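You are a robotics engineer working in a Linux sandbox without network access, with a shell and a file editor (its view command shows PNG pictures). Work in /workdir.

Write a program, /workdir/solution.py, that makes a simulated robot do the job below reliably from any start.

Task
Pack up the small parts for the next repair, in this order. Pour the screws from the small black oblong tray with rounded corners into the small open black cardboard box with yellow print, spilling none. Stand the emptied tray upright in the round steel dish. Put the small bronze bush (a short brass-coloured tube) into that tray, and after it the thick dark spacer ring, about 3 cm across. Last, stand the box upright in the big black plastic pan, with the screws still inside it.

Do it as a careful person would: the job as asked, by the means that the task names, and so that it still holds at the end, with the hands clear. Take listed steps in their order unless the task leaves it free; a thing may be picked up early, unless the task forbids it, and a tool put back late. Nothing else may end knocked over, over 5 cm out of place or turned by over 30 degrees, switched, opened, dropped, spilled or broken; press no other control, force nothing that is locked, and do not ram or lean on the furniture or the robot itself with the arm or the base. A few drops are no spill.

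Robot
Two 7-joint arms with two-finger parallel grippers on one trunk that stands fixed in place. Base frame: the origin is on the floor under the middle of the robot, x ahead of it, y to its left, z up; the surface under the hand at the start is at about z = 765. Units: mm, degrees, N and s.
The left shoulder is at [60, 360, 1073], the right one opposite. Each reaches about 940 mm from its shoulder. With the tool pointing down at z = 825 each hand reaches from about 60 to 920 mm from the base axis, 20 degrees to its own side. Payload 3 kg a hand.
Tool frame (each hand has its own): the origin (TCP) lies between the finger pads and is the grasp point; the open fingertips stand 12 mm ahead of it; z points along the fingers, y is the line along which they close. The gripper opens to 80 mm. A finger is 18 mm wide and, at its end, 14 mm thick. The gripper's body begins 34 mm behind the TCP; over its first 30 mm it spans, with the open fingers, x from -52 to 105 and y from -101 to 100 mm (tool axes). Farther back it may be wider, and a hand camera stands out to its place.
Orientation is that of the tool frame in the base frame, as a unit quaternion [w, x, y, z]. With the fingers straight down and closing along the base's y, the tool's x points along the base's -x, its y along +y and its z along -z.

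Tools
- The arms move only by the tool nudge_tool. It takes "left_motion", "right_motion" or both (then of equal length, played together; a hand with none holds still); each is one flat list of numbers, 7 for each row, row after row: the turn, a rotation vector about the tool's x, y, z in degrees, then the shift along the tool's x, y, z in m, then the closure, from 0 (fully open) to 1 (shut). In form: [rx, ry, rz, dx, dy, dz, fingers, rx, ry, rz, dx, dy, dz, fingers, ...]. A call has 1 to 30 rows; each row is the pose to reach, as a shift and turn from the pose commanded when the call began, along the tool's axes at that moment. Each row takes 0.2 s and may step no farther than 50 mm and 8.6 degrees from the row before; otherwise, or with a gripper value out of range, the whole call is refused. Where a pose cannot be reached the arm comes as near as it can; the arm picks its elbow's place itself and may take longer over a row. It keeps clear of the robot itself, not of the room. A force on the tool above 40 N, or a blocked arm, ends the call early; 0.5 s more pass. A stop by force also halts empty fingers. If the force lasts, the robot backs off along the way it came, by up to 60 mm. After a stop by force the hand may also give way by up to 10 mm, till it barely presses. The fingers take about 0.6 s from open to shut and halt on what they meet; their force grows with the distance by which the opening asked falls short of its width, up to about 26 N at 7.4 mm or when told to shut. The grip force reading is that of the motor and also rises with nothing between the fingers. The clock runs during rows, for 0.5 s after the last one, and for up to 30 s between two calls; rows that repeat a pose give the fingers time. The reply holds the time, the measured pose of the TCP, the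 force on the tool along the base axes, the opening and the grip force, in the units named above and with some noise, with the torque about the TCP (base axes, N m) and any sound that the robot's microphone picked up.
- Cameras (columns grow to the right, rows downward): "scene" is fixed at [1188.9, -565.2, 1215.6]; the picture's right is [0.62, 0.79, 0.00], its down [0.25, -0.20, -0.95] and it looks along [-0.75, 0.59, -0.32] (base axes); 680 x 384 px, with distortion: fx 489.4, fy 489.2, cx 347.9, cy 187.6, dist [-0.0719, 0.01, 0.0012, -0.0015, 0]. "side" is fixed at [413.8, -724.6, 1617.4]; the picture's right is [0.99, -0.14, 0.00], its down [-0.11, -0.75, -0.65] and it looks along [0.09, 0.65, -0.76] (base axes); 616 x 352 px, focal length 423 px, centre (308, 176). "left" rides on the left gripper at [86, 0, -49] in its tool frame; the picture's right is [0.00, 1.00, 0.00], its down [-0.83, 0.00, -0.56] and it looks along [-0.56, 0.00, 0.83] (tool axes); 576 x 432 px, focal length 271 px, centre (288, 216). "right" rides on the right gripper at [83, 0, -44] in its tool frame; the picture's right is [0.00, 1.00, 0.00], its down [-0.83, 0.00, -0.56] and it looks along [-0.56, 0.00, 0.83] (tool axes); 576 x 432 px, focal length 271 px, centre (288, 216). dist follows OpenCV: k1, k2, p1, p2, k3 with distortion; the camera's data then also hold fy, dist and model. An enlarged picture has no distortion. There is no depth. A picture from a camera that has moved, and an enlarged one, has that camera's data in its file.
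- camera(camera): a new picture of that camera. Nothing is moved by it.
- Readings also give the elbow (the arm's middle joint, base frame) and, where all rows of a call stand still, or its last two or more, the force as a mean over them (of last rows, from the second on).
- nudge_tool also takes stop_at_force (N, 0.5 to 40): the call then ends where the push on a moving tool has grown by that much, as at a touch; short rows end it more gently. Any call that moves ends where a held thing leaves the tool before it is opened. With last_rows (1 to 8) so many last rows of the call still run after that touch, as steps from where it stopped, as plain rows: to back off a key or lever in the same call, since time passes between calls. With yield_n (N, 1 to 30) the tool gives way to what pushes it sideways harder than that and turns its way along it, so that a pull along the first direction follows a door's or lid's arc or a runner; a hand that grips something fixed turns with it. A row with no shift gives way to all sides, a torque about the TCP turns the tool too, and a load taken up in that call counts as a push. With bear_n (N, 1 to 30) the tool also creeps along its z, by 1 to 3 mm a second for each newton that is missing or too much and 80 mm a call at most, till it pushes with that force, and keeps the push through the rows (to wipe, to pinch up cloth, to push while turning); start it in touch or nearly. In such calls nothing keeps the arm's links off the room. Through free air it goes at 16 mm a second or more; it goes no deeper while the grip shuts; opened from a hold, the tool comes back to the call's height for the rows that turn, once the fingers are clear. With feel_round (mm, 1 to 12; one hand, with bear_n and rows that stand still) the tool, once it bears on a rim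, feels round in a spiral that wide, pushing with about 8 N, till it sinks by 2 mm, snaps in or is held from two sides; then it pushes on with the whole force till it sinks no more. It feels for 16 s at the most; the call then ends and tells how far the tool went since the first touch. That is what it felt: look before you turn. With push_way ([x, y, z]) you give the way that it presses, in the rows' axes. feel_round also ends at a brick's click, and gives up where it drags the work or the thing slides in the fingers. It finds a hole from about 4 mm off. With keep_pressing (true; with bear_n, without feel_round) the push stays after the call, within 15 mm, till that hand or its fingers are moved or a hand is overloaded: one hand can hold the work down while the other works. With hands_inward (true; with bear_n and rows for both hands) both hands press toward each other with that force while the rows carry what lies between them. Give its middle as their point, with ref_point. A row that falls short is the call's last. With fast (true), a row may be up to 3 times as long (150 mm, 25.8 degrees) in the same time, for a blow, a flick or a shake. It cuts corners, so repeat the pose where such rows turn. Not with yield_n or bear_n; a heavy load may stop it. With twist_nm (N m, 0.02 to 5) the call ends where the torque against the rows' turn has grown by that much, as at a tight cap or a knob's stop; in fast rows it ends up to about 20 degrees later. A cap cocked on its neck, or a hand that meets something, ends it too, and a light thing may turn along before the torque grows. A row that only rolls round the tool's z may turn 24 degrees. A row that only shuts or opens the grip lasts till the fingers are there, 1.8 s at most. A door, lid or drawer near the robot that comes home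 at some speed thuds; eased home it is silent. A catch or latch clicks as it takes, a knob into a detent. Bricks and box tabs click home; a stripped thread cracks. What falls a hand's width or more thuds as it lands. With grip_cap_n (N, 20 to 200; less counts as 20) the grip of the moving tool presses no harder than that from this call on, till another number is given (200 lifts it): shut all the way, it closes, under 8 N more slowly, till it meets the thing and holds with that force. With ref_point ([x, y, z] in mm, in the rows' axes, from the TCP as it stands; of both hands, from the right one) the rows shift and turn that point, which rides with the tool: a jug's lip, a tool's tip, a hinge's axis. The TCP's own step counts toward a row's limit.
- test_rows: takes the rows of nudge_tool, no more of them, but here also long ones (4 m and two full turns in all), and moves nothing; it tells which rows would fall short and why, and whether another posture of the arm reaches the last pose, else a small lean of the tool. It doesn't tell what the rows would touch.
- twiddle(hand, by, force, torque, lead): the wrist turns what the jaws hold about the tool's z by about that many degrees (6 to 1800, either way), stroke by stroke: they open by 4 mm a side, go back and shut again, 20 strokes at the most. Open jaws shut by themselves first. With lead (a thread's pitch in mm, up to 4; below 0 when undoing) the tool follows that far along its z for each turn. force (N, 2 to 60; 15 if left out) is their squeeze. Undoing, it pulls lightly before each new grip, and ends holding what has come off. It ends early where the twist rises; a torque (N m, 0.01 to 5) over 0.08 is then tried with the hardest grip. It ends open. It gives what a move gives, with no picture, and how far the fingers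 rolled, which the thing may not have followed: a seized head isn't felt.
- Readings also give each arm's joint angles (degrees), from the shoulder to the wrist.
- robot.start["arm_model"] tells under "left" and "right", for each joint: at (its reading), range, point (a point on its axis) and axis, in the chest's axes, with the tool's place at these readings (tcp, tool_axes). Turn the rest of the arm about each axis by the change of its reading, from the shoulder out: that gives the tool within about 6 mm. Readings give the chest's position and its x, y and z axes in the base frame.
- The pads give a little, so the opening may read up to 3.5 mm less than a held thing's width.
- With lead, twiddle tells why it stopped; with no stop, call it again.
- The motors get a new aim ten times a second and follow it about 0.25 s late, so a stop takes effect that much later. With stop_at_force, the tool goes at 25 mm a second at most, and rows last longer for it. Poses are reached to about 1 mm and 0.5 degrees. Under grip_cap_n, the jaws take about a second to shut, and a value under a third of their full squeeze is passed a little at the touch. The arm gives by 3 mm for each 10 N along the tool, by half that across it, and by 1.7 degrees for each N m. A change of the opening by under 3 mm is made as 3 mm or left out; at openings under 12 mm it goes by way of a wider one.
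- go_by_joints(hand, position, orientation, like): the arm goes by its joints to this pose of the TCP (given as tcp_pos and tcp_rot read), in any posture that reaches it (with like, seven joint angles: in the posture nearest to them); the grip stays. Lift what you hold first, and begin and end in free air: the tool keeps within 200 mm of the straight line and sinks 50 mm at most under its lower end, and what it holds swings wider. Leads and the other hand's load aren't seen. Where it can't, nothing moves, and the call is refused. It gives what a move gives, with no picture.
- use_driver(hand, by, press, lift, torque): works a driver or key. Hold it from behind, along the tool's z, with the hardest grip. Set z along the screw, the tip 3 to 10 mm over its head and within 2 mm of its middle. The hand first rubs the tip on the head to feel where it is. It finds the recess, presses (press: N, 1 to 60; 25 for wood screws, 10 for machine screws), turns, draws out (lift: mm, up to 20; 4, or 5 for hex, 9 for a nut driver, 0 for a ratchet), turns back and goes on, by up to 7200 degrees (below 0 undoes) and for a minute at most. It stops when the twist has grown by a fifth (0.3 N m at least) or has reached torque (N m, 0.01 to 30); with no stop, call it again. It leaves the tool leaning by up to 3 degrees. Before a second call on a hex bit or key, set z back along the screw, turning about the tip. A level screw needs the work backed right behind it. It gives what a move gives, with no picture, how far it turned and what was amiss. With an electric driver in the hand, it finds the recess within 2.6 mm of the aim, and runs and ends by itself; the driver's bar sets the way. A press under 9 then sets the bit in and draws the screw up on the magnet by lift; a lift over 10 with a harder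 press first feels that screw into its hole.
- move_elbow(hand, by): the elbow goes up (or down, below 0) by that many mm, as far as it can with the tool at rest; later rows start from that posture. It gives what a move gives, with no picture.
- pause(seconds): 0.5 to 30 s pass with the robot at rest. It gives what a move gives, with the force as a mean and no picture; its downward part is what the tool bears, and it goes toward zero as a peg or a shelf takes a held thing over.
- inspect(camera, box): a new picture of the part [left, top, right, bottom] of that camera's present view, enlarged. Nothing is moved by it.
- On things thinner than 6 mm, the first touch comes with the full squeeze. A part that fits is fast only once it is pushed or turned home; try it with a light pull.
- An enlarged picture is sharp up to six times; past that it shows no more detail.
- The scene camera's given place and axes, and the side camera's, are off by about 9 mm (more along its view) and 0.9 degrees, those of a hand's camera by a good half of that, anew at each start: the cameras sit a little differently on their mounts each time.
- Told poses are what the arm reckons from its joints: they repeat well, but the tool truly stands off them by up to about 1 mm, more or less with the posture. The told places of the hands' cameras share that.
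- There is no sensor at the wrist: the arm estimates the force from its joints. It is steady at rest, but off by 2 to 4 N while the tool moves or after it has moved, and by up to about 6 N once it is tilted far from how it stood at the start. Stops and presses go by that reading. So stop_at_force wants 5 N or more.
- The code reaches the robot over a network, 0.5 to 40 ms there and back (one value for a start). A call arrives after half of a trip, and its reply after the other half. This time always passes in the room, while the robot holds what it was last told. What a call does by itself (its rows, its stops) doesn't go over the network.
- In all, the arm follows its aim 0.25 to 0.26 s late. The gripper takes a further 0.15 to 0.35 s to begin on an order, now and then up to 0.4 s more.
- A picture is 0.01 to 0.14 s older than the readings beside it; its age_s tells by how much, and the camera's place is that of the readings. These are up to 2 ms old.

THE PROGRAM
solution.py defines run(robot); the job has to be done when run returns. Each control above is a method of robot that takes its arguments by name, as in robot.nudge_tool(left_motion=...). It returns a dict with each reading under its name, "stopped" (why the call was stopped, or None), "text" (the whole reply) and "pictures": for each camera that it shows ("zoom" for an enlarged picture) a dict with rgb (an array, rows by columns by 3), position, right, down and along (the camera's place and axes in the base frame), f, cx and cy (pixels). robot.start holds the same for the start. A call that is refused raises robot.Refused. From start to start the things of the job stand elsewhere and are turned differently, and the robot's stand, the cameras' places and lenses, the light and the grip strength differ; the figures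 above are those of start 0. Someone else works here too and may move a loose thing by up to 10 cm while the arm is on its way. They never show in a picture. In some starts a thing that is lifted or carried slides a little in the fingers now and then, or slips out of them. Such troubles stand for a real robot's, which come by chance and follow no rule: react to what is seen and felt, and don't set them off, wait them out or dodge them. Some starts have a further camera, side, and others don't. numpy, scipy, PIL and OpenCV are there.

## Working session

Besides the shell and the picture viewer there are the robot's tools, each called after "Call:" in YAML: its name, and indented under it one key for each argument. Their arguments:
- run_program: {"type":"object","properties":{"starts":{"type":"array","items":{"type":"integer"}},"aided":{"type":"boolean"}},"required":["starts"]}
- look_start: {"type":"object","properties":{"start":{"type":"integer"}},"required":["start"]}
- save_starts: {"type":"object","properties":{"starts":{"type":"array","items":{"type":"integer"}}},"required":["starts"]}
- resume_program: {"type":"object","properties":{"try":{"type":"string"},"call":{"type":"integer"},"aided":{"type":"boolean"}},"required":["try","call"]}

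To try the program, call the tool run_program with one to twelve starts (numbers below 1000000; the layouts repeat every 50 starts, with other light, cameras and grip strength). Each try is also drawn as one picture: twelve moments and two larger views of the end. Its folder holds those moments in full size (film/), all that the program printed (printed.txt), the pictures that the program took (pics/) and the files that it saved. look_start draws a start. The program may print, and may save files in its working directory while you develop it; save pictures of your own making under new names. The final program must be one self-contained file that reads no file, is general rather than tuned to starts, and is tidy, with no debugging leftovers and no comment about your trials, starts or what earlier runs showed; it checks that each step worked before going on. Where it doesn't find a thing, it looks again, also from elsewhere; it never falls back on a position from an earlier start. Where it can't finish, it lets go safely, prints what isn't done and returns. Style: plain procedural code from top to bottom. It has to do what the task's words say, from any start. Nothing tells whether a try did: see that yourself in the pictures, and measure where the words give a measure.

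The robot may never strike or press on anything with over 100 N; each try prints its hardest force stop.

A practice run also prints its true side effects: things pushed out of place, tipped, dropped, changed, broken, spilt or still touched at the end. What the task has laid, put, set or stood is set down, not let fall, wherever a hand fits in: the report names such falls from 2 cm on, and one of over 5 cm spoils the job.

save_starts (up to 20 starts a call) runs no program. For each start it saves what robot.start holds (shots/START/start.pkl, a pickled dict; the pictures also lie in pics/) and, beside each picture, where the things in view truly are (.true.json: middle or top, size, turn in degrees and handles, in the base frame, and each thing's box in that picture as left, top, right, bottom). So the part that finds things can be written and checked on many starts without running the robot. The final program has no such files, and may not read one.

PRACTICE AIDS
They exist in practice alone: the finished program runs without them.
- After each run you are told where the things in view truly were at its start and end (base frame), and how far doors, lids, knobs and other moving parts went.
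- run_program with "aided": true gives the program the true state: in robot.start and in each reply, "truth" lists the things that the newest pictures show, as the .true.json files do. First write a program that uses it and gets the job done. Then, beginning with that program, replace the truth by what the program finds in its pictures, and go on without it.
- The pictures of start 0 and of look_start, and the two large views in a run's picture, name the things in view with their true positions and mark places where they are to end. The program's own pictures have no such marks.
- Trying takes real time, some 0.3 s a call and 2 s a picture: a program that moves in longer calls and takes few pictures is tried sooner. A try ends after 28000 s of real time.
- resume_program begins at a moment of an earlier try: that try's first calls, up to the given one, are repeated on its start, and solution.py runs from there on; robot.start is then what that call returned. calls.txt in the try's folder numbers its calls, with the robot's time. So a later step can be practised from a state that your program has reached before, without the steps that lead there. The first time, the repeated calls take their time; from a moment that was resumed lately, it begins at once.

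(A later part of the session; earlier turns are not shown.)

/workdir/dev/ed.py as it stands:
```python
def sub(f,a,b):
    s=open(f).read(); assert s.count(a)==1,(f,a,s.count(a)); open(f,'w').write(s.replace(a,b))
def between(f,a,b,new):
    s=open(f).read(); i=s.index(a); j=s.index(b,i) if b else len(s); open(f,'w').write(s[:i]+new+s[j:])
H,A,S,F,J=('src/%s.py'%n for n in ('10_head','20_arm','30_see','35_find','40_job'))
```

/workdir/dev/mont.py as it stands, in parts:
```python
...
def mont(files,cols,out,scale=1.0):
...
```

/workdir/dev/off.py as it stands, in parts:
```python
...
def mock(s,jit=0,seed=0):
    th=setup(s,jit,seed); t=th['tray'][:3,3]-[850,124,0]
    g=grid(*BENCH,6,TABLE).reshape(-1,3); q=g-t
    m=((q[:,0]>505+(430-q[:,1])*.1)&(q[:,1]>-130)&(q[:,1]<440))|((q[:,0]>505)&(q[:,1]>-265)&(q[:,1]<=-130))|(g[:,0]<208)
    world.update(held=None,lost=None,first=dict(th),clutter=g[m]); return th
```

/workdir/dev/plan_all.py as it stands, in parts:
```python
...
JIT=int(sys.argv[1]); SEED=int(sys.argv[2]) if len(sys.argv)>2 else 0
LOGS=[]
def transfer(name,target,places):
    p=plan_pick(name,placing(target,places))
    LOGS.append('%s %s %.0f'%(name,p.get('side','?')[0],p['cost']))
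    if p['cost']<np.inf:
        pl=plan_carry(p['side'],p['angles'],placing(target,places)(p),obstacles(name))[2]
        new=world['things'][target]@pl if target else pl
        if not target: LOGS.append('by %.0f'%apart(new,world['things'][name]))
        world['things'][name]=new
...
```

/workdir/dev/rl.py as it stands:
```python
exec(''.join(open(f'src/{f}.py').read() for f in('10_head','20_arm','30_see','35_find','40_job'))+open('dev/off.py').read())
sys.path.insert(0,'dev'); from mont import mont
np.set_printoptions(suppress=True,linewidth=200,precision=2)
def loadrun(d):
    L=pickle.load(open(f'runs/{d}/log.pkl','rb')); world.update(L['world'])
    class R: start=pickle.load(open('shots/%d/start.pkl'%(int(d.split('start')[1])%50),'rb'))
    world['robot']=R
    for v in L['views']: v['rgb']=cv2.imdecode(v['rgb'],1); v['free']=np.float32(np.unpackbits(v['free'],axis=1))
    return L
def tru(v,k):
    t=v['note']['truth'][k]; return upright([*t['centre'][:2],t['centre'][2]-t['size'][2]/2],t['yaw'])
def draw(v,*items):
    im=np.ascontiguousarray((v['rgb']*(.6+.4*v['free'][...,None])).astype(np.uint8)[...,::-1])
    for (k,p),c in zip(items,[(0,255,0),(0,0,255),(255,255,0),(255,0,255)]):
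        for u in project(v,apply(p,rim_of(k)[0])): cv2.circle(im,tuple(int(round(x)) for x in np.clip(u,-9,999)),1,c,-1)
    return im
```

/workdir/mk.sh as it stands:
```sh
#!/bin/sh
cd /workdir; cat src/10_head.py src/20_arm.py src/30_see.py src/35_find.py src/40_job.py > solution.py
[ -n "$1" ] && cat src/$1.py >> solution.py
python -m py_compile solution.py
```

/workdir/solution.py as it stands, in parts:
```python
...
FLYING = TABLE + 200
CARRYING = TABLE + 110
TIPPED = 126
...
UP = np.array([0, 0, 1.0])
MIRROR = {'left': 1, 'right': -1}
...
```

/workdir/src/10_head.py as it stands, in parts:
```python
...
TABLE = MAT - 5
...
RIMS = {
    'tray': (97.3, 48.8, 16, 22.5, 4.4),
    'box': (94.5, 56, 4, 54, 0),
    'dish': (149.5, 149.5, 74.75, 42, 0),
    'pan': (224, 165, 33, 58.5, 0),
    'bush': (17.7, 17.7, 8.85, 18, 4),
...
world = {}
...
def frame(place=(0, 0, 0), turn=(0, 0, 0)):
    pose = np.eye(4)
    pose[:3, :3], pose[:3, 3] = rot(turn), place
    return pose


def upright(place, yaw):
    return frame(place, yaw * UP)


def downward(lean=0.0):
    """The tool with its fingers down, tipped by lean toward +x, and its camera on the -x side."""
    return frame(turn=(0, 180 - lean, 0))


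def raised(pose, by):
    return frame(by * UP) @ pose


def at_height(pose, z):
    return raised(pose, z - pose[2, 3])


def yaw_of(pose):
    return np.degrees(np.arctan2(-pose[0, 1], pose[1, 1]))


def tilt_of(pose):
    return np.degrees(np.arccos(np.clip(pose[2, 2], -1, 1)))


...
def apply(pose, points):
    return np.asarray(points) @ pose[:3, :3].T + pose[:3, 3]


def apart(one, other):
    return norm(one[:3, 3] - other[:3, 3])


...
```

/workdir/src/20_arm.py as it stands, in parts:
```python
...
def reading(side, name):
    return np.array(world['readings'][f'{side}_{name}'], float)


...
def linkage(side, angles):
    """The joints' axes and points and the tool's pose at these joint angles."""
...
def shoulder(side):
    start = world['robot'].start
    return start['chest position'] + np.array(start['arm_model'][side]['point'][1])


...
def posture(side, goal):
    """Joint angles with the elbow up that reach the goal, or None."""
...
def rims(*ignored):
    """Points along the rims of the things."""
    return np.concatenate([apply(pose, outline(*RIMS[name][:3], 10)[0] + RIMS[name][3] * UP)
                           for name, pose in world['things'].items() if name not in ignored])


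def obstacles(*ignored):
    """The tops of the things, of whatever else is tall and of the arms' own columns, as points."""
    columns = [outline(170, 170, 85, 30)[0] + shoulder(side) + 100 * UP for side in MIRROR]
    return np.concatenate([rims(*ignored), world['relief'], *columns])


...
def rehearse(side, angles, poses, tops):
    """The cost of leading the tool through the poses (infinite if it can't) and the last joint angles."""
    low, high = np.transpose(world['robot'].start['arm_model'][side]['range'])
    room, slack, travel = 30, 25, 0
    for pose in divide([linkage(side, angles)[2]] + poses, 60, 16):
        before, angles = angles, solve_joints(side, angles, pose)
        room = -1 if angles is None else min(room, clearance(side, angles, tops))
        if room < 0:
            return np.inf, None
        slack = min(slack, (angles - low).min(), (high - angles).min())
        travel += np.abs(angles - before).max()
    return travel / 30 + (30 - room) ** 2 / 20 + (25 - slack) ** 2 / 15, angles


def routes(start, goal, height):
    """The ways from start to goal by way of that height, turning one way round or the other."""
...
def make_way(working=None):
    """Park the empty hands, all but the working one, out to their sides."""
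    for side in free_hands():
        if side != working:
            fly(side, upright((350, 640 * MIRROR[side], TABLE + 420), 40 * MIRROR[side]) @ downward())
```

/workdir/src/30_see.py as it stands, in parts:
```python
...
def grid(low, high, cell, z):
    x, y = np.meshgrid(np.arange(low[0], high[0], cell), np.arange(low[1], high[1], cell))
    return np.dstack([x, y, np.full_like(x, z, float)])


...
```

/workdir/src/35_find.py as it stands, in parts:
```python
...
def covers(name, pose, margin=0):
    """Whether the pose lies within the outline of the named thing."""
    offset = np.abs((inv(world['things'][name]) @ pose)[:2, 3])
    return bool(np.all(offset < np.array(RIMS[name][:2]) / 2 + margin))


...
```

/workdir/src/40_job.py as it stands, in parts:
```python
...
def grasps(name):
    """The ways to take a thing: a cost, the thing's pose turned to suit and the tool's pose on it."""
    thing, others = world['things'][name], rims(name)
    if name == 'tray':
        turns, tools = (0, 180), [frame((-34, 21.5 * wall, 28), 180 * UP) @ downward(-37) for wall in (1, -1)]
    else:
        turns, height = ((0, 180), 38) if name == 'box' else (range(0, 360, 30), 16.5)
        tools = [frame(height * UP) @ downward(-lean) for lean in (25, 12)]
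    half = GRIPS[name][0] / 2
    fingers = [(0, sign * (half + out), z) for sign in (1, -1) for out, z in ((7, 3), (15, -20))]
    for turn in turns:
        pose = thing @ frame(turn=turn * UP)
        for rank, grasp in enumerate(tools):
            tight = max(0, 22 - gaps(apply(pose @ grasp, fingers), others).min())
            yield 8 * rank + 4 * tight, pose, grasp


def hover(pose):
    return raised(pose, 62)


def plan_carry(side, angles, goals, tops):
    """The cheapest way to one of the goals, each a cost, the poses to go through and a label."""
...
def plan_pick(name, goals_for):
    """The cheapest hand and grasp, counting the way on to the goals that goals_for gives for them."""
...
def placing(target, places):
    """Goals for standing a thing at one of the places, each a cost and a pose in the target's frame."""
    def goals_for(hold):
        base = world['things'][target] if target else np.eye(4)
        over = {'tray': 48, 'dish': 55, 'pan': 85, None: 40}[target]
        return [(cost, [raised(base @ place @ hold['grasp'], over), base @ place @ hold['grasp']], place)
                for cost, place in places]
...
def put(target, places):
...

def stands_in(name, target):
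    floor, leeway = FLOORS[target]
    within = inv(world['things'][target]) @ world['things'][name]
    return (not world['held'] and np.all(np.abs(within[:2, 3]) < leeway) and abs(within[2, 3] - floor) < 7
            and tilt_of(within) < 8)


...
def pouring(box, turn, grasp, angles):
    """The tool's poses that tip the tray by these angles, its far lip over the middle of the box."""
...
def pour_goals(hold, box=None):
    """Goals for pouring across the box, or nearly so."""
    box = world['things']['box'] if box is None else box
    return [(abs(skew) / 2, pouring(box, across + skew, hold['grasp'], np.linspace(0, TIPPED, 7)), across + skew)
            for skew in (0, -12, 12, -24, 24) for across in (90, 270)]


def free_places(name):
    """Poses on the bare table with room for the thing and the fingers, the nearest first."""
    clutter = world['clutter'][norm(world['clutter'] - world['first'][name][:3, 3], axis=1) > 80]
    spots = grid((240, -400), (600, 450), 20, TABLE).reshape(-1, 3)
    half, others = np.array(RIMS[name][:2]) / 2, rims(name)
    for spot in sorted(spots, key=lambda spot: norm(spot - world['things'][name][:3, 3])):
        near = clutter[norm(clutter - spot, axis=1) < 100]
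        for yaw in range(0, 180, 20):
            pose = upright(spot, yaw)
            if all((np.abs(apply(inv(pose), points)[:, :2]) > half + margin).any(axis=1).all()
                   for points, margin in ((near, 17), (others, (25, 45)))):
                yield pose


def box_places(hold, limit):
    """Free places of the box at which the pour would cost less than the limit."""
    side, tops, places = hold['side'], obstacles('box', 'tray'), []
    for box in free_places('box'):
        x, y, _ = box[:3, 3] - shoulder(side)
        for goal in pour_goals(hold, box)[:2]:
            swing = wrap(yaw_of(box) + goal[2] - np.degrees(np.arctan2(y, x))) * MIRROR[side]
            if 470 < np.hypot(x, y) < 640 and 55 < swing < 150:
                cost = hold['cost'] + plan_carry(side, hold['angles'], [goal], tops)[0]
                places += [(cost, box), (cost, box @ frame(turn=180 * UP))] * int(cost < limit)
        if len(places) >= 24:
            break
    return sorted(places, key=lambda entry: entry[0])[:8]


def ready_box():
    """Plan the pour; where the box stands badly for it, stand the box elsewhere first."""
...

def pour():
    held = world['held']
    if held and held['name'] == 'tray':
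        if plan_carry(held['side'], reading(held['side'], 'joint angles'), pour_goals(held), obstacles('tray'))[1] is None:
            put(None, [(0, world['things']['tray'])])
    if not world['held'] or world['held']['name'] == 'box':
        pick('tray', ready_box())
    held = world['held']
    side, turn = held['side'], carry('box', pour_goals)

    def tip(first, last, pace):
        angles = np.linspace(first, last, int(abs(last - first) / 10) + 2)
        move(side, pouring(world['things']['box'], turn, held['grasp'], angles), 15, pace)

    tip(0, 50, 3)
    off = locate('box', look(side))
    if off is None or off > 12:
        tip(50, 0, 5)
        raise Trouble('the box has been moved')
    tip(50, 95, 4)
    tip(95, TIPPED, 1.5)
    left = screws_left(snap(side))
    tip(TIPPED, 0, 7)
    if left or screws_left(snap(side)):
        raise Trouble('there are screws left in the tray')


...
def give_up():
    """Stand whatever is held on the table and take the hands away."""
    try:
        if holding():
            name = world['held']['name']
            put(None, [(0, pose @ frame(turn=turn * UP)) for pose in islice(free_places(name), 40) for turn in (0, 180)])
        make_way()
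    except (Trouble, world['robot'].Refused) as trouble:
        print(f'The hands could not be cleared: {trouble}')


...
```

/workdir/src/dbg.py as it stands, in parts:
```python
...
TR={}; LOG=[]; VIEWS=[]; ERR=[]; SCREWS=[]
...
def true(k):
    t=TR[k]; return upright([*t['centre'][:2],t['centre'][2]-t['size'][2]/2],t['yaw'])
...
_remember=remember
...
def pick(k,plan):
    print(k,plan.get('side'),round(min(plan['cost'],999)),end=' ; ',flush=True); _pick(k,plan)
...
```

View /tmp/m.png

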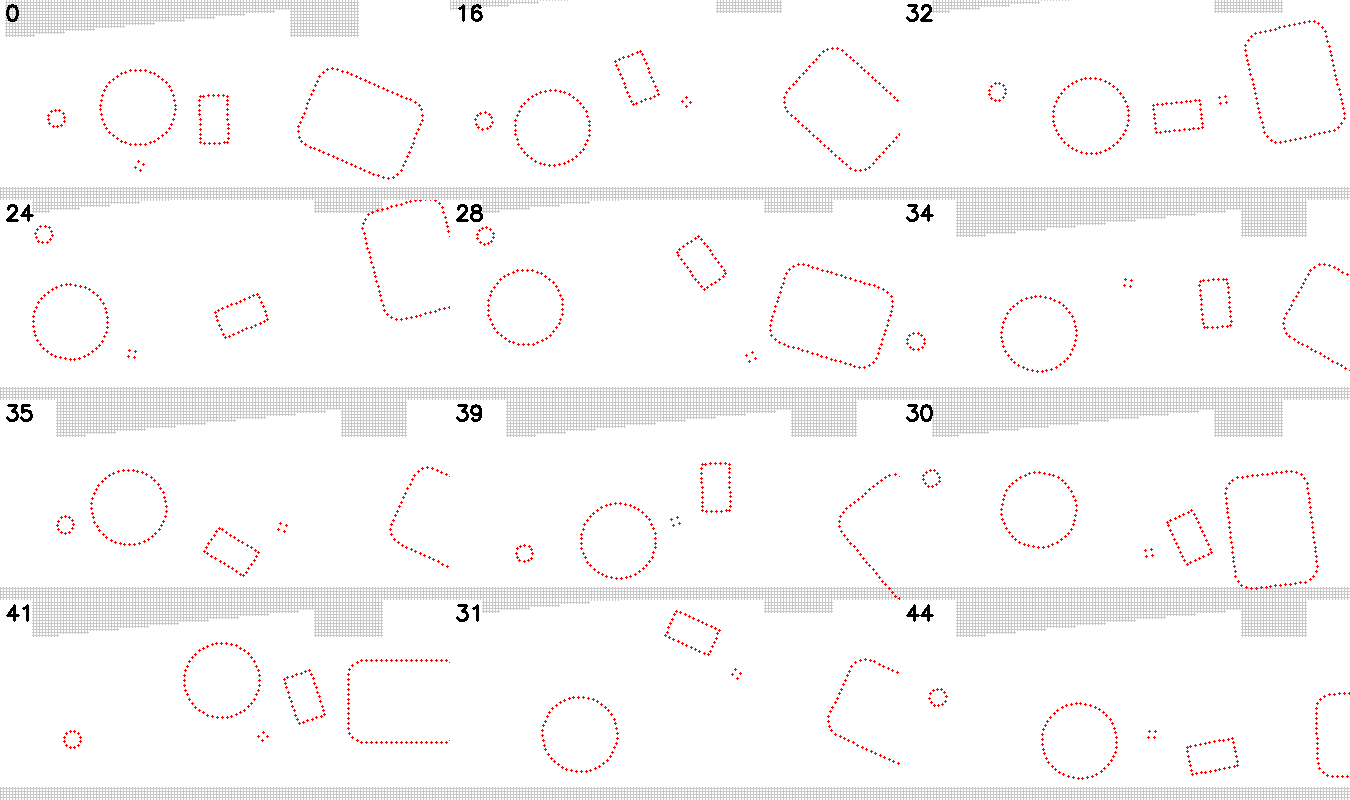

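```bash
cd /workdir && cat > /tmp/a.py <<'E'
exec(open('dev/rl.py').read())
for s in (0,16):
    th=mock(s); p=ready_box(); tops=obstacles('tray'); side=p['side']
    c,way,lab=plan_carry(side,p['angles'],pour_goals(p),tops)
    a=rehearse(side,p['angles'],way,tops)[1]; print(s,a.round())
    for q in pouring(th['box'],lab,p['grasp'],np.r_[np.linspace(0,TIPPED,4),np.linspace(TIPPED,0,4)[1:]]):
        a=rehearse(side,a,[q],tops)[1]; print('   ',a.round())
    for turn in range(0,360,30):
        g=th['dish']@upright(14*UP,turn)@p['grasp']
        b=posture(side,at_height(g,FLYING))
        print(turn,None if b is None else (b.round(),round(min(999,rehearse(side,b,[g],tops)[0]))),[round(min(999,rehearse(side,a,w,tops)[0])) for w in routes(linkage(side,a)[2],raised(g,55),CARRYING)])
E
python /tmp/a.py
```

```text
0 [ -61.   40.   68.  162.  -63.   -1. -206.]
    [ -61.   40.   68.  162.  -63.   -1. -206.]
    [ -58.   25.   98.  149.  -41.   46. -196.]
    [   7.   34.   55.  116.  -41.   97. -185.]
    [  42.   65.   35.   72.  -49.  144. -188.]
    [   7.   33.   55.  115.  -41.   97. -185.]
    [ -65.   16.  105.  151.  -29.   41. -204.]Traceback (most recent call last):
  File "/tmp/a.py", line 7, in <module>
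    a=rehearse(side,a,[q],tops)[1]; print('   ',a.round())
                                                ^^^^^^^
AttributeError: 'NoneType' object has no attribute 'round'
```

```bash
cd /workdir && python - <<'E'
exec(open('dev/ed.py').read())
sub(A,"(25 - slack) ** 2 / 15","(25 - slack) ** 3 / 120")
sub(J,"""        turns, height = ((0, 180), 38) if name == 'box' else (range(0, 360, 30), 16.5)
        tools = [frame(height * UP) @ downward(-lean) for lean in (25, 12)]""","""        turns, height = ((0, 180), 38) if name == 'box' else (range(0, 360, 20), 16.5)
        tools = [frame(height * UP) @ downward(-lean) for lean in (25, 12, 0)]""")
E
export OMP_NUM_THREADS=1 OPENBLAS_NUM_THREADS=1; cat > /tmp/f.sh <<'E'
sed 's/ | room 1[23]//; s/ skew / s/' | awk '{m=0; for(i=2;i<=NF;i++) if($i=="inf"||($i+0>60 && $(i-1)!="by")) m=1; if($2=="box") r++; if(m) print} END{print r" relocations"}'
E
python dev/plan_all.py 0 | sh /tmp/f.sh; python dev/plan_all.py 80 1 | sh /tmp/f.sh
```

```text
2 box l 94 | by 74 | pour 26 s0 | dish 12 | bush r 36 | ring r 14 | box l 23 t14
19 box l 94 | by 113 | pour 22 s0 | dish 8 | bush l 20 | ring r 18 | box r 23 t13
28 pour 38 s-24 | dish 10 | bush r 53 | ring l 117 | box l 23 t11
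29 box l 95 | by 66 | pour 21 s0 | dish 8 | bush l 19 | ring r 15 | box r 41 t20
30 box l 117 | by 62 | pour 23 s0 | dish 8 | bush r 20 | ring r 17 | box l 23 t13
31 box r 95 | by 8 | pour 21 s0 | dish 8 | bush r 15 | ring l 89 | box r 77 t18
34 box l 33 | by 133 | pour 23 s0 | dish 8 | bush r 18 | ring r 21 | box r 95 t16
35 pour 30 s0 | dish 8 | bush r 22 | ring r 14 | box r 121 t10
39 pour 27 s0 | dish 9 | bush r 31 | ring r 14 | box r 124 t9
41 box r 113 | by 6 | pour 24 s0 | dish 8 | bush l 15 | ring r 15 | box l 27 t13
42 box l 97 | by 66 | pour 24 s0 | dish 8 | bush r 18 | ring r 15 | box r 42 t15
44 box l 35 | by 207 | pour 23 s0 | dish 7 | bush r 22 | ring r 16 | box r 78 t17
47 pour 28 s12 | dish 8 | bush r 25 | ring l 89 | box r 23 t7
49 pour 22 s0 | dish 9 | bush r 16 | ring l 70 | box r 23 t14
17 relocations
Still running in the background as job /tmp/bash_jobs.1000/51dcac602e04 (pid 3487).
```

```bash
cd /workdir && tail -n +16 /tmp/bash_jobs.1000/51dcac602e04/stdout | cut -c1-110; cat /tmp/bash_jobs.1000/51dcac602e04/stderr | tail -3
```

```text
0 pour 93 s-24 | dish 10 | bush r 14 | ring r 15 | box l 24 t13
1 pour 22 s0 | dish 9 | bush r 15 | ring r 116 | box r 22 t10
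8 pour 70 | room 1 s0 | dish 51 | bush l 14 | ring l 18 | box l 33 t24
9 box r 40 | by 75 | pour 22 s0 | dish 8 | bush l 15 | ring ? inf | box l 31 t16
12 pour 30 s-12 | dish 8 | bush l 62 | ring r 15 | box r 42 t8
13 box l 263 | by 22 | pour 20 s0 | dish 8 | bush r 15 | ring l 16 | box l 23 t15
15 pour 26 s0 | dish 7 | bush l 14 | ring ? inf | box r 59 t11
18 box l 62 | by 293 | pour 38 s-12 | dish 7 | bush r 17 | ring r 14 | box r 22 t20
19 box l 110 | by 139 | pour 27 s0 | dish 8 | bush l 16 | ring l 25 | box r 24 t15
20 box l 34 | by 194 | pour 23 s0 | dish 7 | bush l 15 | ring ? inf | box r 183 t14
22 box l 42 | by 28 | pour 24 s0 | dish 8 | bush l 14 | ring ? inf | box r 24 t17
24 pour 54 s0 | dish 35 | bush r 21 | ring ? inf | box l 23 t9
29 box l 97 | by 51 | pour 24 s0 | dish 9 | bush r 20 | ring r 21 | box r 33 t16
30 pour 37 s-24 | dish 9 | bush l 21 | ring ? inf | box r 22 t8
31 box r 96 | by 28 | pour 22 s0 | dish 9 | bush r 15 | ring ? inf | box r 24 t18
34 pour 26 s0 | dish 8 | bush r 14 | ring l 102 | box r 41 t16
41 box l 92 | by 46 | pour 23 s0 | dish 11 | bush l 14 | ring r 14 | box r 27 t15
42 box r 95 | by 127 | pour 22 s0 | dish 8 | bush r 15 | ring r 23 | box l 24 t15
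46 box l 34 | by 153 | pour 23 s0 | dish 8 | bush r 20 | ring l 149 | box l 22 t18
47 pour 34 s24 | dish 9 | bush r 15 | ring ? inf | box l 23 t10
48 box l 263 | by 11 | pour 20 s0 | dish 8 | bush l 16 | ring r 17 | box r 22 t18
18 relocations
```

```bash
cd /workdir && cat > /tmp/a.py <<'E'
exec(open('dev/rl.py').read())
for s in (9,15,20,22,24,30,31,47):
    th=mock(s,80,1); r=th['ring'][:3,3]; tops=obstacles('ring'); out=[]
    for lean in (-20,0,12,25,35,45):
        best=np.inf
        for turn in range(0,360,20):
            g=th['ring']@frame(16.5*UP,turn*UP)@downward(-lean)
            for side in MIRROR:
                a=posture(side,at_height(g,FLYING))
                if a is not None: best=min(best,rehearse(side,a,[g,hover(g)],tops)[0])
        out.append(round(min(best,999)))
    print(s,r[:2].round(),'sh',norm((r-shoulder('left'))[:2]).round(),'comp',norm((r-th['tray'][:3,3]-[-270,237,0])[:2]).round(),out)
R=np.array([mock(s)['ring'][:2,3] for s in range(50)]); print(R[np.argsort(-R[:,1])][:22].astype(int).tolist())
E
python /tmp/a.py
```

```text
9 [534. 301.] sh 477.0 comp 105.0 [34, 999, 999, 999, 999, 35]
15 [518. 220.] sh 479.0 comp 85.0 [999, 999, 999, 999, 999, 999]
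20 [471. 281.] sh 418.0 comp 111.0 [19, 999, 999, 999, 999, 32]
22 [554. 291.] sh 499.0 comp 82.0 [999, 999, 999, 999, 999, 999]
24 [540. 287.] sh 486.0 comp 93.0 [999, 999, 999, 999, 999, 999]
30 [464. 318.] sh 406.0 comp 116.0 [12, 999, 999, 999, 999, 28]
31 [289. 565.] sh 308.0 comp 425.0 [22, 999, 35, 4, 7, 27]
47 [263. 537.] sh 269.0 comp 430.0 [54, 999, 999, 23, 10, 27]
[[465, 549], [384, 530], [288, 521], [432, 509], [320, 491], [373, 488], [378, 474], [381, 474], [297, 464], [402, 426], [297, 418], [368, 416], [442, 411], [419, 410], [297, 408], [294, 394], [423, 387], [390, 387], [474, 385], [338, 382], [423, 380], [508, 379]]
```

```bash
cd /workdir && python - <<'E'
exec(open('dev/ed.py').read())
between(J,"def transfer(","def stands_in",'''def free_places(name, near):
    """Poses on the bare table with room for the thing and the fingers, those nearest to a point first."""
    clutter = world['clutter'][norm(world['clutter'] - world['first'][name][:3, 3], axis=1) > 80]
    spots = grid((240, -400), (600, 450), 20, TABLE).reshape(-1, 3)
    half, others = np.maximum(np.array(RIMS[name][:2]) / 2, 28), rims(name)
    for spot in sorted(spots, key=lambda spot: norm(spot - near)):
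        close = clutter[norm(clutter - spot, axis=1) < 100]
        for yaw in range(0, 180, 20):
            pose = upright(spot, yaw)
            if all((np.abs(apply(inv(pose), points)[:, :2]) > half + margin).any(axis=1).all()
                   for points, margin in ((close, 17), (others, (25, 45)))):
                yield pose


def handy_places(name):
    """Free places that both hands reach."""
    poses = islice(free_places(name, (410, 0, TABLE)), 0, 120, 7)
    return [(0, pose @ frame(turn=turn * UP)) for pose in poses for turn in (0, 180)]


def set_down_unless(goals_for):
    """Stand the held thing on the table, unless it can be carried to one of the goals."""
    held = world['held']
    if held and plan_carry(held['side'], reading(held['side'], 'joint angles'), goals_for(held),
                           obstacles(held['name']))[1] is None:
        put(None, handy_places(held['name']))


def transfer(name, target, places):
    """Take the thing to one of the places, by way of a stop on the table where no one grasp will do."""
    set_down_unless(placing(target, places))
    if not world['held']:
        plan = plan_pick(name, placing(target, places))
        if plan['cost'] == np.inf and target:
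            transfer(name, None, handy_places(name))
            plan = plan_pick(name, placing(target, places))
        pick(name, plan)
    return put(target, places)


''')
s=open(J).read(); i=s.rindex('def free_places(name):'); j=s.index('def box_places'); open(J,'w').write(s[:i]+s[j:])
sub(J,"for box in free_places('box'):","for box in free_places('box', world['things']['box'][:3, 3]):")
between(J,"def pour():","    if not world['held'] or world['held']['name'] == 'box':","""def pour():
    if world['held'] and world['held']['name'] == 'tray':
        set_down_unless(pour_goals)
""")
between(J,"            name = world['held']['name']\n            put(None","        make_way()","            put(None, handy_places(world['held']['name']))\n")
E
cat > src/cheat.py <<'E'


exec_dbg = None
E
cat src/dbg.py > src/cheat.py; cat >> src/cheat.py <<'E'
def yerr(k,p):
    return 0 if RIMS[k][0]==RIMS[k][1] else abs((yaw_of(p)-TR[k]['yaw']+90)%180-90)
def wrong(k,p):
    return p is None or apart(p,true(k))>6 or yerr(k,p)>4
_locate=locate
def locate(k,view):
    before=world['things'][k]; off=_locate(k,view)
    if k in TR and (off is None or wrong(k,world['things'][k])):
        print(' !locate',k,len(VIEWS)-1,None if off is None else round(apart(world['things'][k],true(k))))
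        world['things'][k]=before; p=_remember(k,true(k)); off=apart(p,before)
    return off
_seen=seen_in_tray
def seen_in_tray(k,views):
    p=_seen(k,views)
    if wrong(k,p) and covers('tray',true(k)):
        print(' !intray',k,len(VIEWS)-1,None if p is None else round(apart(p,true(k)))); p=true(k)
    return p
E
./mk.sh cheat
```

```text
(no output)
```

Call:
run_program:
  starts: [0,1,2,3]
  aided: true

```text
start 0: the program ran to its end; ended at 260 s after 138 calls; force stops 1, the hardest at 40 N; side effects: none; picture: runs/014_start0/film.png
truly, at the start (base frame, mm): screw tray middle [850.0, 124.0, 776.0], turned -28.0 degrees; box of wood screws middle [341.0, 22.0, 786.0], turned 1.0 degrees; screw middle [825.0, 142.0, 772.0], turned 76.0 degrees; screw middle [858.0, 130.0, 772.0], turned 146.0 degrees; steel parts dish middle [365.0, 174.0, 781.0], turned 0.0 degrees; bronze bush middle [248.0, 171.0, 769.0], turned -121.0 degrees; spacer ring middle [343.0, 337.0, 766.0], turned -99.0 degrees; drain pan middle [333.0, -271.0, 789.0], turned 67.0 degrees; compressor shaft middle [576.0, 354.0, 878.0], turned to -0.0 degrees (shut 0.0, open 360.0); compressor middle [580.0, 361.0, 820.0], turned -90.0 degrees; socket wrench middle [534.0, 250.0, 768.0], turned 4.0 degrees; screwdriver middle [670.0, -51.0, 778.0], turned 17.0 degrees; cold chisel middle [629.0, 283.0, 770.0], turned 1.0 degrees; hook pick middle [597.0, 219.0, 769.0], turned -32.0 degrees; long nose pliers handle middle [682.0, -78.0, 770.0], turned to 0.0 degrees (shut 0.0, open 32.0); long nose pliers middle [695.0, -91.0, 770.0], turned 14.0 degrees
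truly, at the end (base frame, mm): screw tray middle [365.0, 175.0, 785.0], turned 120.0 degrees; box of wood screws middle [333.0, -271.0, 790.0], turned -113.0 degrees; screw middle [339.0, -247.0, 770.0], turned 128.0 degrees; screw middle [359.0, -273.0, 770.0], turned -81.0 degrees; screw middle [346.0, -279.0, 770.0], turned -31.0 degrees; screw middle [347.0, -297.0, 770.0], turned -49.0 degrees; steel parts dish middle [365.0, 174.0, 781.0], turned 0.0 degrees; bronze bush middle [347.0, 204.0, 787.0], turned -117.0 degrees; spacer ring middle [370.0, 167.0, 784.0], turned -128.0 degrees; drain pan middle [333.0, -271.0, 789.0], turned 67.0 degrees
truly, parts that move: compressor shaft turns from 0 (shut) to 360 (open) degrees: -0 at the start, -0 to -0 on the way, -0 at the end; long nose pliers handle turns from 0 (shut) to 32 (open) degrees: 0 at the start, 0 to 0 on the way, 0 at the end; puller left jaw turns from -8 (shut) to 30 (open) degrees: -0 at the start, -0 to -0 on the way, 0 at the end; puller tip slides from -50 (shut) to 20 (open) mm: -0 at the start, -0 to -0 on the way, 0 at the end; puller screw turns from 0 (shut) to 360 (open) degrees: -0 at the start, -0 to -0 on the way, 0 at the end; puller right jaw turns from -8 (shut) to 30 (open) degrees: -0 at the start, -0 to -0 on the way, 0 at the end; pulley bearing turns from 0 (shut) to 360 (open) degrees: -0 at the start, -0 to -0 on the way, -0 at the end; straight circlip pliers handle turns from 0 (shut) to 32 (open) degrees: 0 at the start, 0 to 0 on the way, 0 at the end
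tray left 214 ;  !locate box 19 None
 err box locate [-118.1  -42.     0. ] tilt 0 0
 !locate box 20 125
 !locate dish 23 None
bush right 15 ;  err bush confirm [-4.  -1.4 -2. ] tilt 0 0
 err bush confirm [ 3.7  2.8 -2. ] tilt 0 0
 !intray bush 29 6
ring right 14 ; box left 24 ;  STOP stopped in row 1 (left hand): the force on the tool passed its limit a 237.3 None
 !locate pan 34 None
 err box locate [59.7  0.3  0. ] tilt 0 0
 !locate box 35 60
The job is done.
END (0, 1, 25, 0) (34, 1, 13, 0) (-9, 0, 10, 0) (0, 0, 30, 0)

start 1: the program ran to its end; ended at 305 s after 174 calls; force stops 0; side effects: none; picture: runs/014_start1/film.png
truly, at the start (base frame, mm): screw tray middle [900.0, 74.0, 776.0], turned -28.0 degrees; box of wood screws middle [415.0, -93.0, 786.0], turned -37.0 degrees; screw middle [875.0, 92.0, 772.0], turned 76.0 degrees; screw middle [908.0, 80.0, 772.0], turned 146.0 degrees; steel parts dish middle [330.0, 154.0, 781.0], turned 33.0 degrees; bronze bush middle [269.0, -29.0, 769.0], turned 63.0 degrees; spacer ring middle [378.0, 474.0, 766.0], turned -35.0 degrees; drain pan middle [461.0, -406.0, 789.0], turned -45.0 degrees; compressor shaft middle [626.0, 304.0, 878.0], turned to -0.0 degrees (shut 0.0, open 360.0); screwdriver middle [720.0, -101.0, 778.0], turned 17.0 degrees; compressor middle [630.0, 311.0, 820.0], turned -90.0 degrees; long nose pliers handle middle [732.0, -128.0, 770.0], turned to 0.0 degrees (shut 0.0, open 32.0); long nose pliers middle [745.0, -141.0, 770.0], turned 14.0 degrees; deep socket middle [692.0, 5.0, 773.0], turned -129.0 degrees; extension bar middle [664.0, 44.0, 770.0], turned -164.0 degrees; club hammer middle [719.0, -194.0, 780.0], turned 6.0 degrees
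truly, at the end (base frame, mm): screw tray middle [330.0, 154.0, 785.0], turned 119.0 degrees; box of wood screws middle [461.0, -405.0, 790.0], turned -45.0 degrees; screw middle [485.0, -401.0, 770.0], turned -137.0 degrees; screw middle [460.0, -403.0, 774.0], turned -155.0 degrees; screw middle [460.0, -385.0, 770.0], turned 24.0 degrees; steel parts dish middle [330.0, 154.0, 781.0], turned 33.0 degrees; bronze bush middle [348.0, 124.0, 787.0], turned 65.0 degrees; spacer ring middle [326.0, 162.0, 784.0], turned 14.0 degrees; drain pan middle [461.0, -406.0, 789.0], turned -45.0 degrees
truly, parts that move: compressor shaft turns from 0 (shut) to 360 (open) degrees: -0 at the start, -0 to -0 on the way, -0 at the end; long nose pliers handle turns from 0 (shut) to 32 (open) degrees: 0 at the start, 0 to 0 on the way, 0 at the end; puller left jaw turns from -8 (shut) to 30 (open) degrees: -0 at the start, -0 to 0.3 on the way, 0.3 at the end; pulley bearing turns from 0 (shut) to 360 (open) degrees: -0 at the start, -0 to -0 on the way, -0 at the end; puller right jaw turns from -8 (shut) to 30 (open) degrees: -0 at the start, -0 to -0 on the way, 0 at the end; puller tip slides from -50 (shut) to 20 (open) mm: -0 at the start, -0 to -0 on the way, -0 at the end; puller screw turns from 0 (shut) to 360 (open) degrees: -0 at the start, -0 to -0 on the way, -0 at the end; straight circlip pliers handle turns from 0 (shut) to 32 (open) degrees: 0 at the start, 0 to 0 on the way, 0 at the end
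tray left 73 ;  !locate box 37 None
 !locate dish 41 None
 !locate tray 42 None
bush right 15 ;  err bush confirm [ 3.4  1.4 -2. ] tilt 0 0
 err bush confirm [ 5.   1.5 -2. ] tilt 0 0
 err bush confirm [ 4.5 -0.  -2. ] tilt 0 0
ring left 34 ;  !locate tray 49 None
box right 22 ;  !locate pan 52 None
 err box locate [-51.9 -26.9  -0. ] tilt 0 0
 !locate box 53 58
The job is done.
END (0, 0, 25, 0) (-35, -1, 13, 0) (9, 0, 10, 0) (-1, 1, 30, 0)

start 2: the program ran to its end; ended at 238 s after 133 calls; force stops 0; side effects: none; picture: runs/014_start2/film.png
truly, at the start (base frame, mm): screw tray middle [850.0, 74.0, 776.0], turned -28.0 degrees; box of wood screws middle [251.0, -52.0, 786.0], turned 7.0 degrees; screw middle [838.0, 72.0, 772.0], turned -4.0 degrees; screw middle [858.0, 80.0, 772.0], turned 146.0 degrees; screw middle [874.0, 59.0, 772.0], turned 46.0 degrees; steel parts dish middle [374.0, 113.0, 781.0], turned -179.0 degrees; bronze bush middle [391.0, -184.0, 769.0], turned -46.0 degrees; spacer ring middle [248.0, 114.0, 766.0], turned -70.0 degrees; drain pan middle [320.0, -346.0, 789.0], turned -153.0 degrees; compressor shaft middle [576.0, 304.0, 878.0], turned to -0.0 degrees (shut 0.0, open 360.0); compressor middle [580.0, 311.0, 820.0], turned -90.0 degrees; socket wrench middle [534.0, 200.0, 768.0], turned 4.0 degrees; hook pick middle [597.0, 169.0, 769.0], turned -32.0 degrees; wire scrap middle [545.0, 84.0, 766.0], turned -82.0 degrees; cold chisel middle [629.0, 233.0, 770.0], turned 1.0 degrees; 8 mm spanner middle [661.0, 174.0, 767.0], turned 147.0 degrees
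truly, at the end (base frame, mm): screw tray middle [377.0, 298.0, 771.0], turned -122.0 degrees; box of wood screws middle [365.0, -58.0, 786.0], turned -43.0 degrees; steel parts dish middle [374.0, 113.0, 781.0], turned -179.0 degrees; bronze bush middle [391.0, -184.0, 769.0], turned -46.0 degrees; spacer ring middle [248.0, 114.0, 766.0], turned -70.0 degrees; drain pan middle [320.0, -346.0, 789.0], turned -153.0 degrees
truly, parts that move: compressor shaft turns from 0 (shut) to 360 (open) degrees: -0 at the start, -0 to -0 on the way, -0 at the end; puller left jaw turns from -8 (shut) to 30 (open) degrees: -0 at the start, -0 to 0.1 on the way, 0.1 at the end; puller tip slides from -50 (shut) to 20 (open) mm: -0 at the start, -0 to -0 on the way, -0 at the end; puller screw turns from 0 (shut) to 360 (open) degrees: -0 at the start, -0 to -0 on the way, -0 at the end; long nose pliers handle turns from 0 (shut) to 32 (open) degrees: 0 at the start, 0 to 0 on the way, 0 at the end; puller right jaw turns from -8 (shut) to 30 (open) degrees: -0 at the start, -0 to -0 on the way, -0 at the end; pulley bearing turns from 0 (shut) to 360 (open) degrees: -0 at the start, -0 to -0 on the way, -0 at the end
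box right 99 ;  STOP stopped in row 12 (right hand): the held thing left the tool; the comm 137.3 box
Trying to pour the screws into the box: the right hand did not get where it was sent.
 dropped box [365.0, -58.0, 786.0] 0 tcp [386. -60. 869.]
tray left 78 ;  err box locate [ -1.2 -28.   -0.7] tilt 0 0
 !locate box 41 28
Trying to pour the screws into the box: the left hand did not get where it was sent.
 err box locate [-118.7   -9.8    0. ] tilt 0 0
 !locate box 42 119
Trying to pour the screws into the box: the left hand did not get where it was sent.
Trying to pour the screws into the box: the left hand did not get where it was sent.
Trying to pour the screws into the box: the left hand did not get where it was sent.
Trying to pour the screws into the box: the left hand did not get where it was sent.
Trying to pour the screws into the box: the left hand did not get where it was sent.
Trying to pour the screws into the box: the left hand did not get where it was sent.
Not done: pour the screws into the box; stand the tray in the dish; put the bush into the tray; put the ring into the tray; stand the box in the pan; take the hands away.
END (-6, -185, 11, 0) (401, 267, 9, 0) (224, -12, 6, 0) (-171, -236, 26, 0)

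start 3: the program ran to its end; ended at 254 s after 135 calls; force stops 0; side effects: none; picture: runs/014_start3/film.png
truly, at the start (base frame, mm): screw tray middle [900.0, -26.0, 776.0], turned -28.0 degrees; box of wood screws middle [496.0, -105.0, 786.0], turned -78.0 degrees; screw middle [924.0, -41.0, 772.0], turned 46.0 degrees; steel parts dish middle [345.0, 96.0, 781.0], turned 68.0 degrees; bronze bush middle [368.0, -121.0, 769.0], turned -65.0 degrees; spacer ring middle [404.0, 237.0, 766.0], turned 158.0 degrees; drain pan middle [326.0, -361.0, 789.0], turned 94.0 degrees; compressor shaft middle [626.0, 204.0, 878.0], turned to -0.0 degrees (shut 0.0, open 360.0); compressor middle [630.0, 211.0, 820.0], turned -90.0 degrees; socket wrench middle [584.0, 100.0, 768.0], turned 4.0 degrees; cold chisel middle [679.0, 134.0, 770.0], turned 1.0 degrees; hook pick middle [647.0, 69.0, 769.0], turned -32.0 degrees; 8 mm spanner middle [711.0, 74.0, 767.0], turned 147.0 degrees; wire scrap middle [595.0, -16.0, 766.0], turned -82.0 degrees; screwdriver middle [720.0, -201.0, 778.0], turned 17.0 degrees; short socket middle [765.0, 111.0, 776.0], turned 5.0 degrees
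truly, at the end (base frame, mm): screw tray middle [345.0, 94.0, 785.0], turned 79.0 degrees; box of wood screws middle [325.0, -363.0, 790.0], turned 94.0 degrees; screw middle [314.0, -362.0, 770.0], turned 54.0 degrees; screw middle [298.0, -355.0, 770.0], turned -88.0 degrees; screw middle [323.0, -362.0, 774.0], turned -90.0 degrees; screw middle [350.0, -366.0, 770.0], turned -2.0 degrees; steel parts dish middle [345.0, 96.0, 781.0], turned 68.0 degrees; bronze bush middle [339.0, 60.0, 787.0], turned -89.0 degrees; spacer ring middle [348.0, 102.0, 784.0], turned 108.0 degrees; drain pan middle [326.0, -361.0, 789.0], turned 94.0 degrees
truly, parts that move: compressor shaft turns from 0 (shut) to 360 (open) degrees: -0 at the start, -0 to -0 on the way, -0 at the end; long nose pliers handle turns from 0 (shut) to 32 (open) degrees: 0 at the start, 0 to 0 on the way, 0 at the end; puller tip slides from -50 (shut) to 20 (open) mm: -0 at the start, -0 to -0 on the way, 0 at the end; puller right jaw turns from -8 (shut) to 30 (open) degrees: -0 at the start, -0 to 0.1 on the way, 0.1 at the end; puller left jaw turns from -8 (shut) to 30 (open) degrees: -0 at the start, -0 to 0.7 on the way, 0.7 at the end; puller screw turns from 0 (shut) to 360 (open) degrees: -0 at the start, -0 to -0 on the way, 0 at the end; straight circlip pliers handle turns from 0 (shut) to 32 (open) degrees: 0 at the start, 0 to 0 on the way, 0 at the end
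tray left 47 ;  !locate dish 23 None
 !locate tray 24 None
bush left 15 ;  err bush confirm [ 2.6 -1.5 -2. ] tilt 0 0
 err bush confirm [ 3.4 -2.7 -2. ] tilt 0 0
 err bush confirm [ 3.9 -3.3 -2. ] tilt 0 0
ring right 15 ; box left 26 ;  !locate pan 34 None
 err box locate [ 59.1 -11.1   0. ] tilt 0 0
 !locate box 35 60
The job is done.
END (-2, -1, 25, 0) (-35, -1, 13, 0) (8, -1, 10, 0) (-2, 1, 30, 0)
```

```bash
cd /workdir && grep -n -B5 -A3 "237\.3" runs/014_start0/calls.txt | cut -c1-330; echo; awk 'NR>=88 && NR<=104' runs/014_start2/calls.txt | cut -c1-260
```

```text
120-120 230.8 s go_by_joints
121-121 231.9 s nudge_tool
122-122 232.0 s camera
123-123 233.6 s nudge_tool
124-124 236.3 s nudge_tool
125:125 237.3 s nudge_tool
126-126 238.7 s nudge_tool
127-127 240.0 s nudge_tool
128-128 245.2 s nudge_tool

88 139.2 s nudge_tool
89 142.3 s go_by_joints
90 145.7 s go_by_joints
91 145.7 s camera
92 148.0 s go_by_joints
93 148.0 s camera
94 151.8 s go_by_joints
95 151.8 s camera
96 155.5 s nudge_tool
97 159.1 s go_by_joints
98 160.4 s nudge_tool
99 160.4 s camera
100 161.8 s nudge_tool
101 164.5 s nudge_tool
102 166.0 s nudge_tool
103 166.9 s nudge_tool
104 168.4 s nudge_tool
```

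```bash
cd /workdir && cat > /tmp/a.py <<'E'
exec(open('dev/rl.py').read())
L=loadrun('014_start0')
for e in L['log']:
    if 222<e[1]<250: print(e[0],e[1],e[2][:3,3].round(),yaw_of(e[2]).round(),round(180-tilt_of(e[2])),e[4],e[7])
ims=[]
for i,k in ((19,'box'),(20,'box'),(23,'dish'),(29,'bush'),(34,'pan'),(35,'box')):
    v=L['views'][i]; ims.append(draw(v,(k,tru(v,k))))
mont(ims,3,'/tmp/m.png',.8)
E
python /tmp/a.py
```

```text
go_by_joints 225.2 [ 350.  640. 1180.] 40.0 0 12.8 None
nudge_tool 227.6 [ 350.  640. 1180.] 40.0 0 79.9 None
go_by_joints 230.8 [340.  22. 960.] 1.0 12 79.9 None
nudge_tool 231.9 [341.  22. 860.] 1.0 12 79.9 None
nudge_tool 233.6 [343.  20. 830.] 1.0 12 79.9 None
nudge_tool 236.3 [342.  21. 798.] 1.0 12 79.9 None
nudge_tool 237.3 [343.  21. 799.] 0.0 12 70.9 None
nudge_tool 238.7 [343.  21. 810.] 1.0 12 67.0 box
nudge_tool 240.0 [343.  22. 860.] 1.0 12 67.0 box
nudge_tool 245.2 [ 334. -236.  884.] -98.0 12 67.0 box
nudge_tool 246.5 [ 334. -272.  887.] -112.0 12 67.0 box
nudge_tool 248.2 [ 333. -271.  830.] -113.0 12 67.0 box
```

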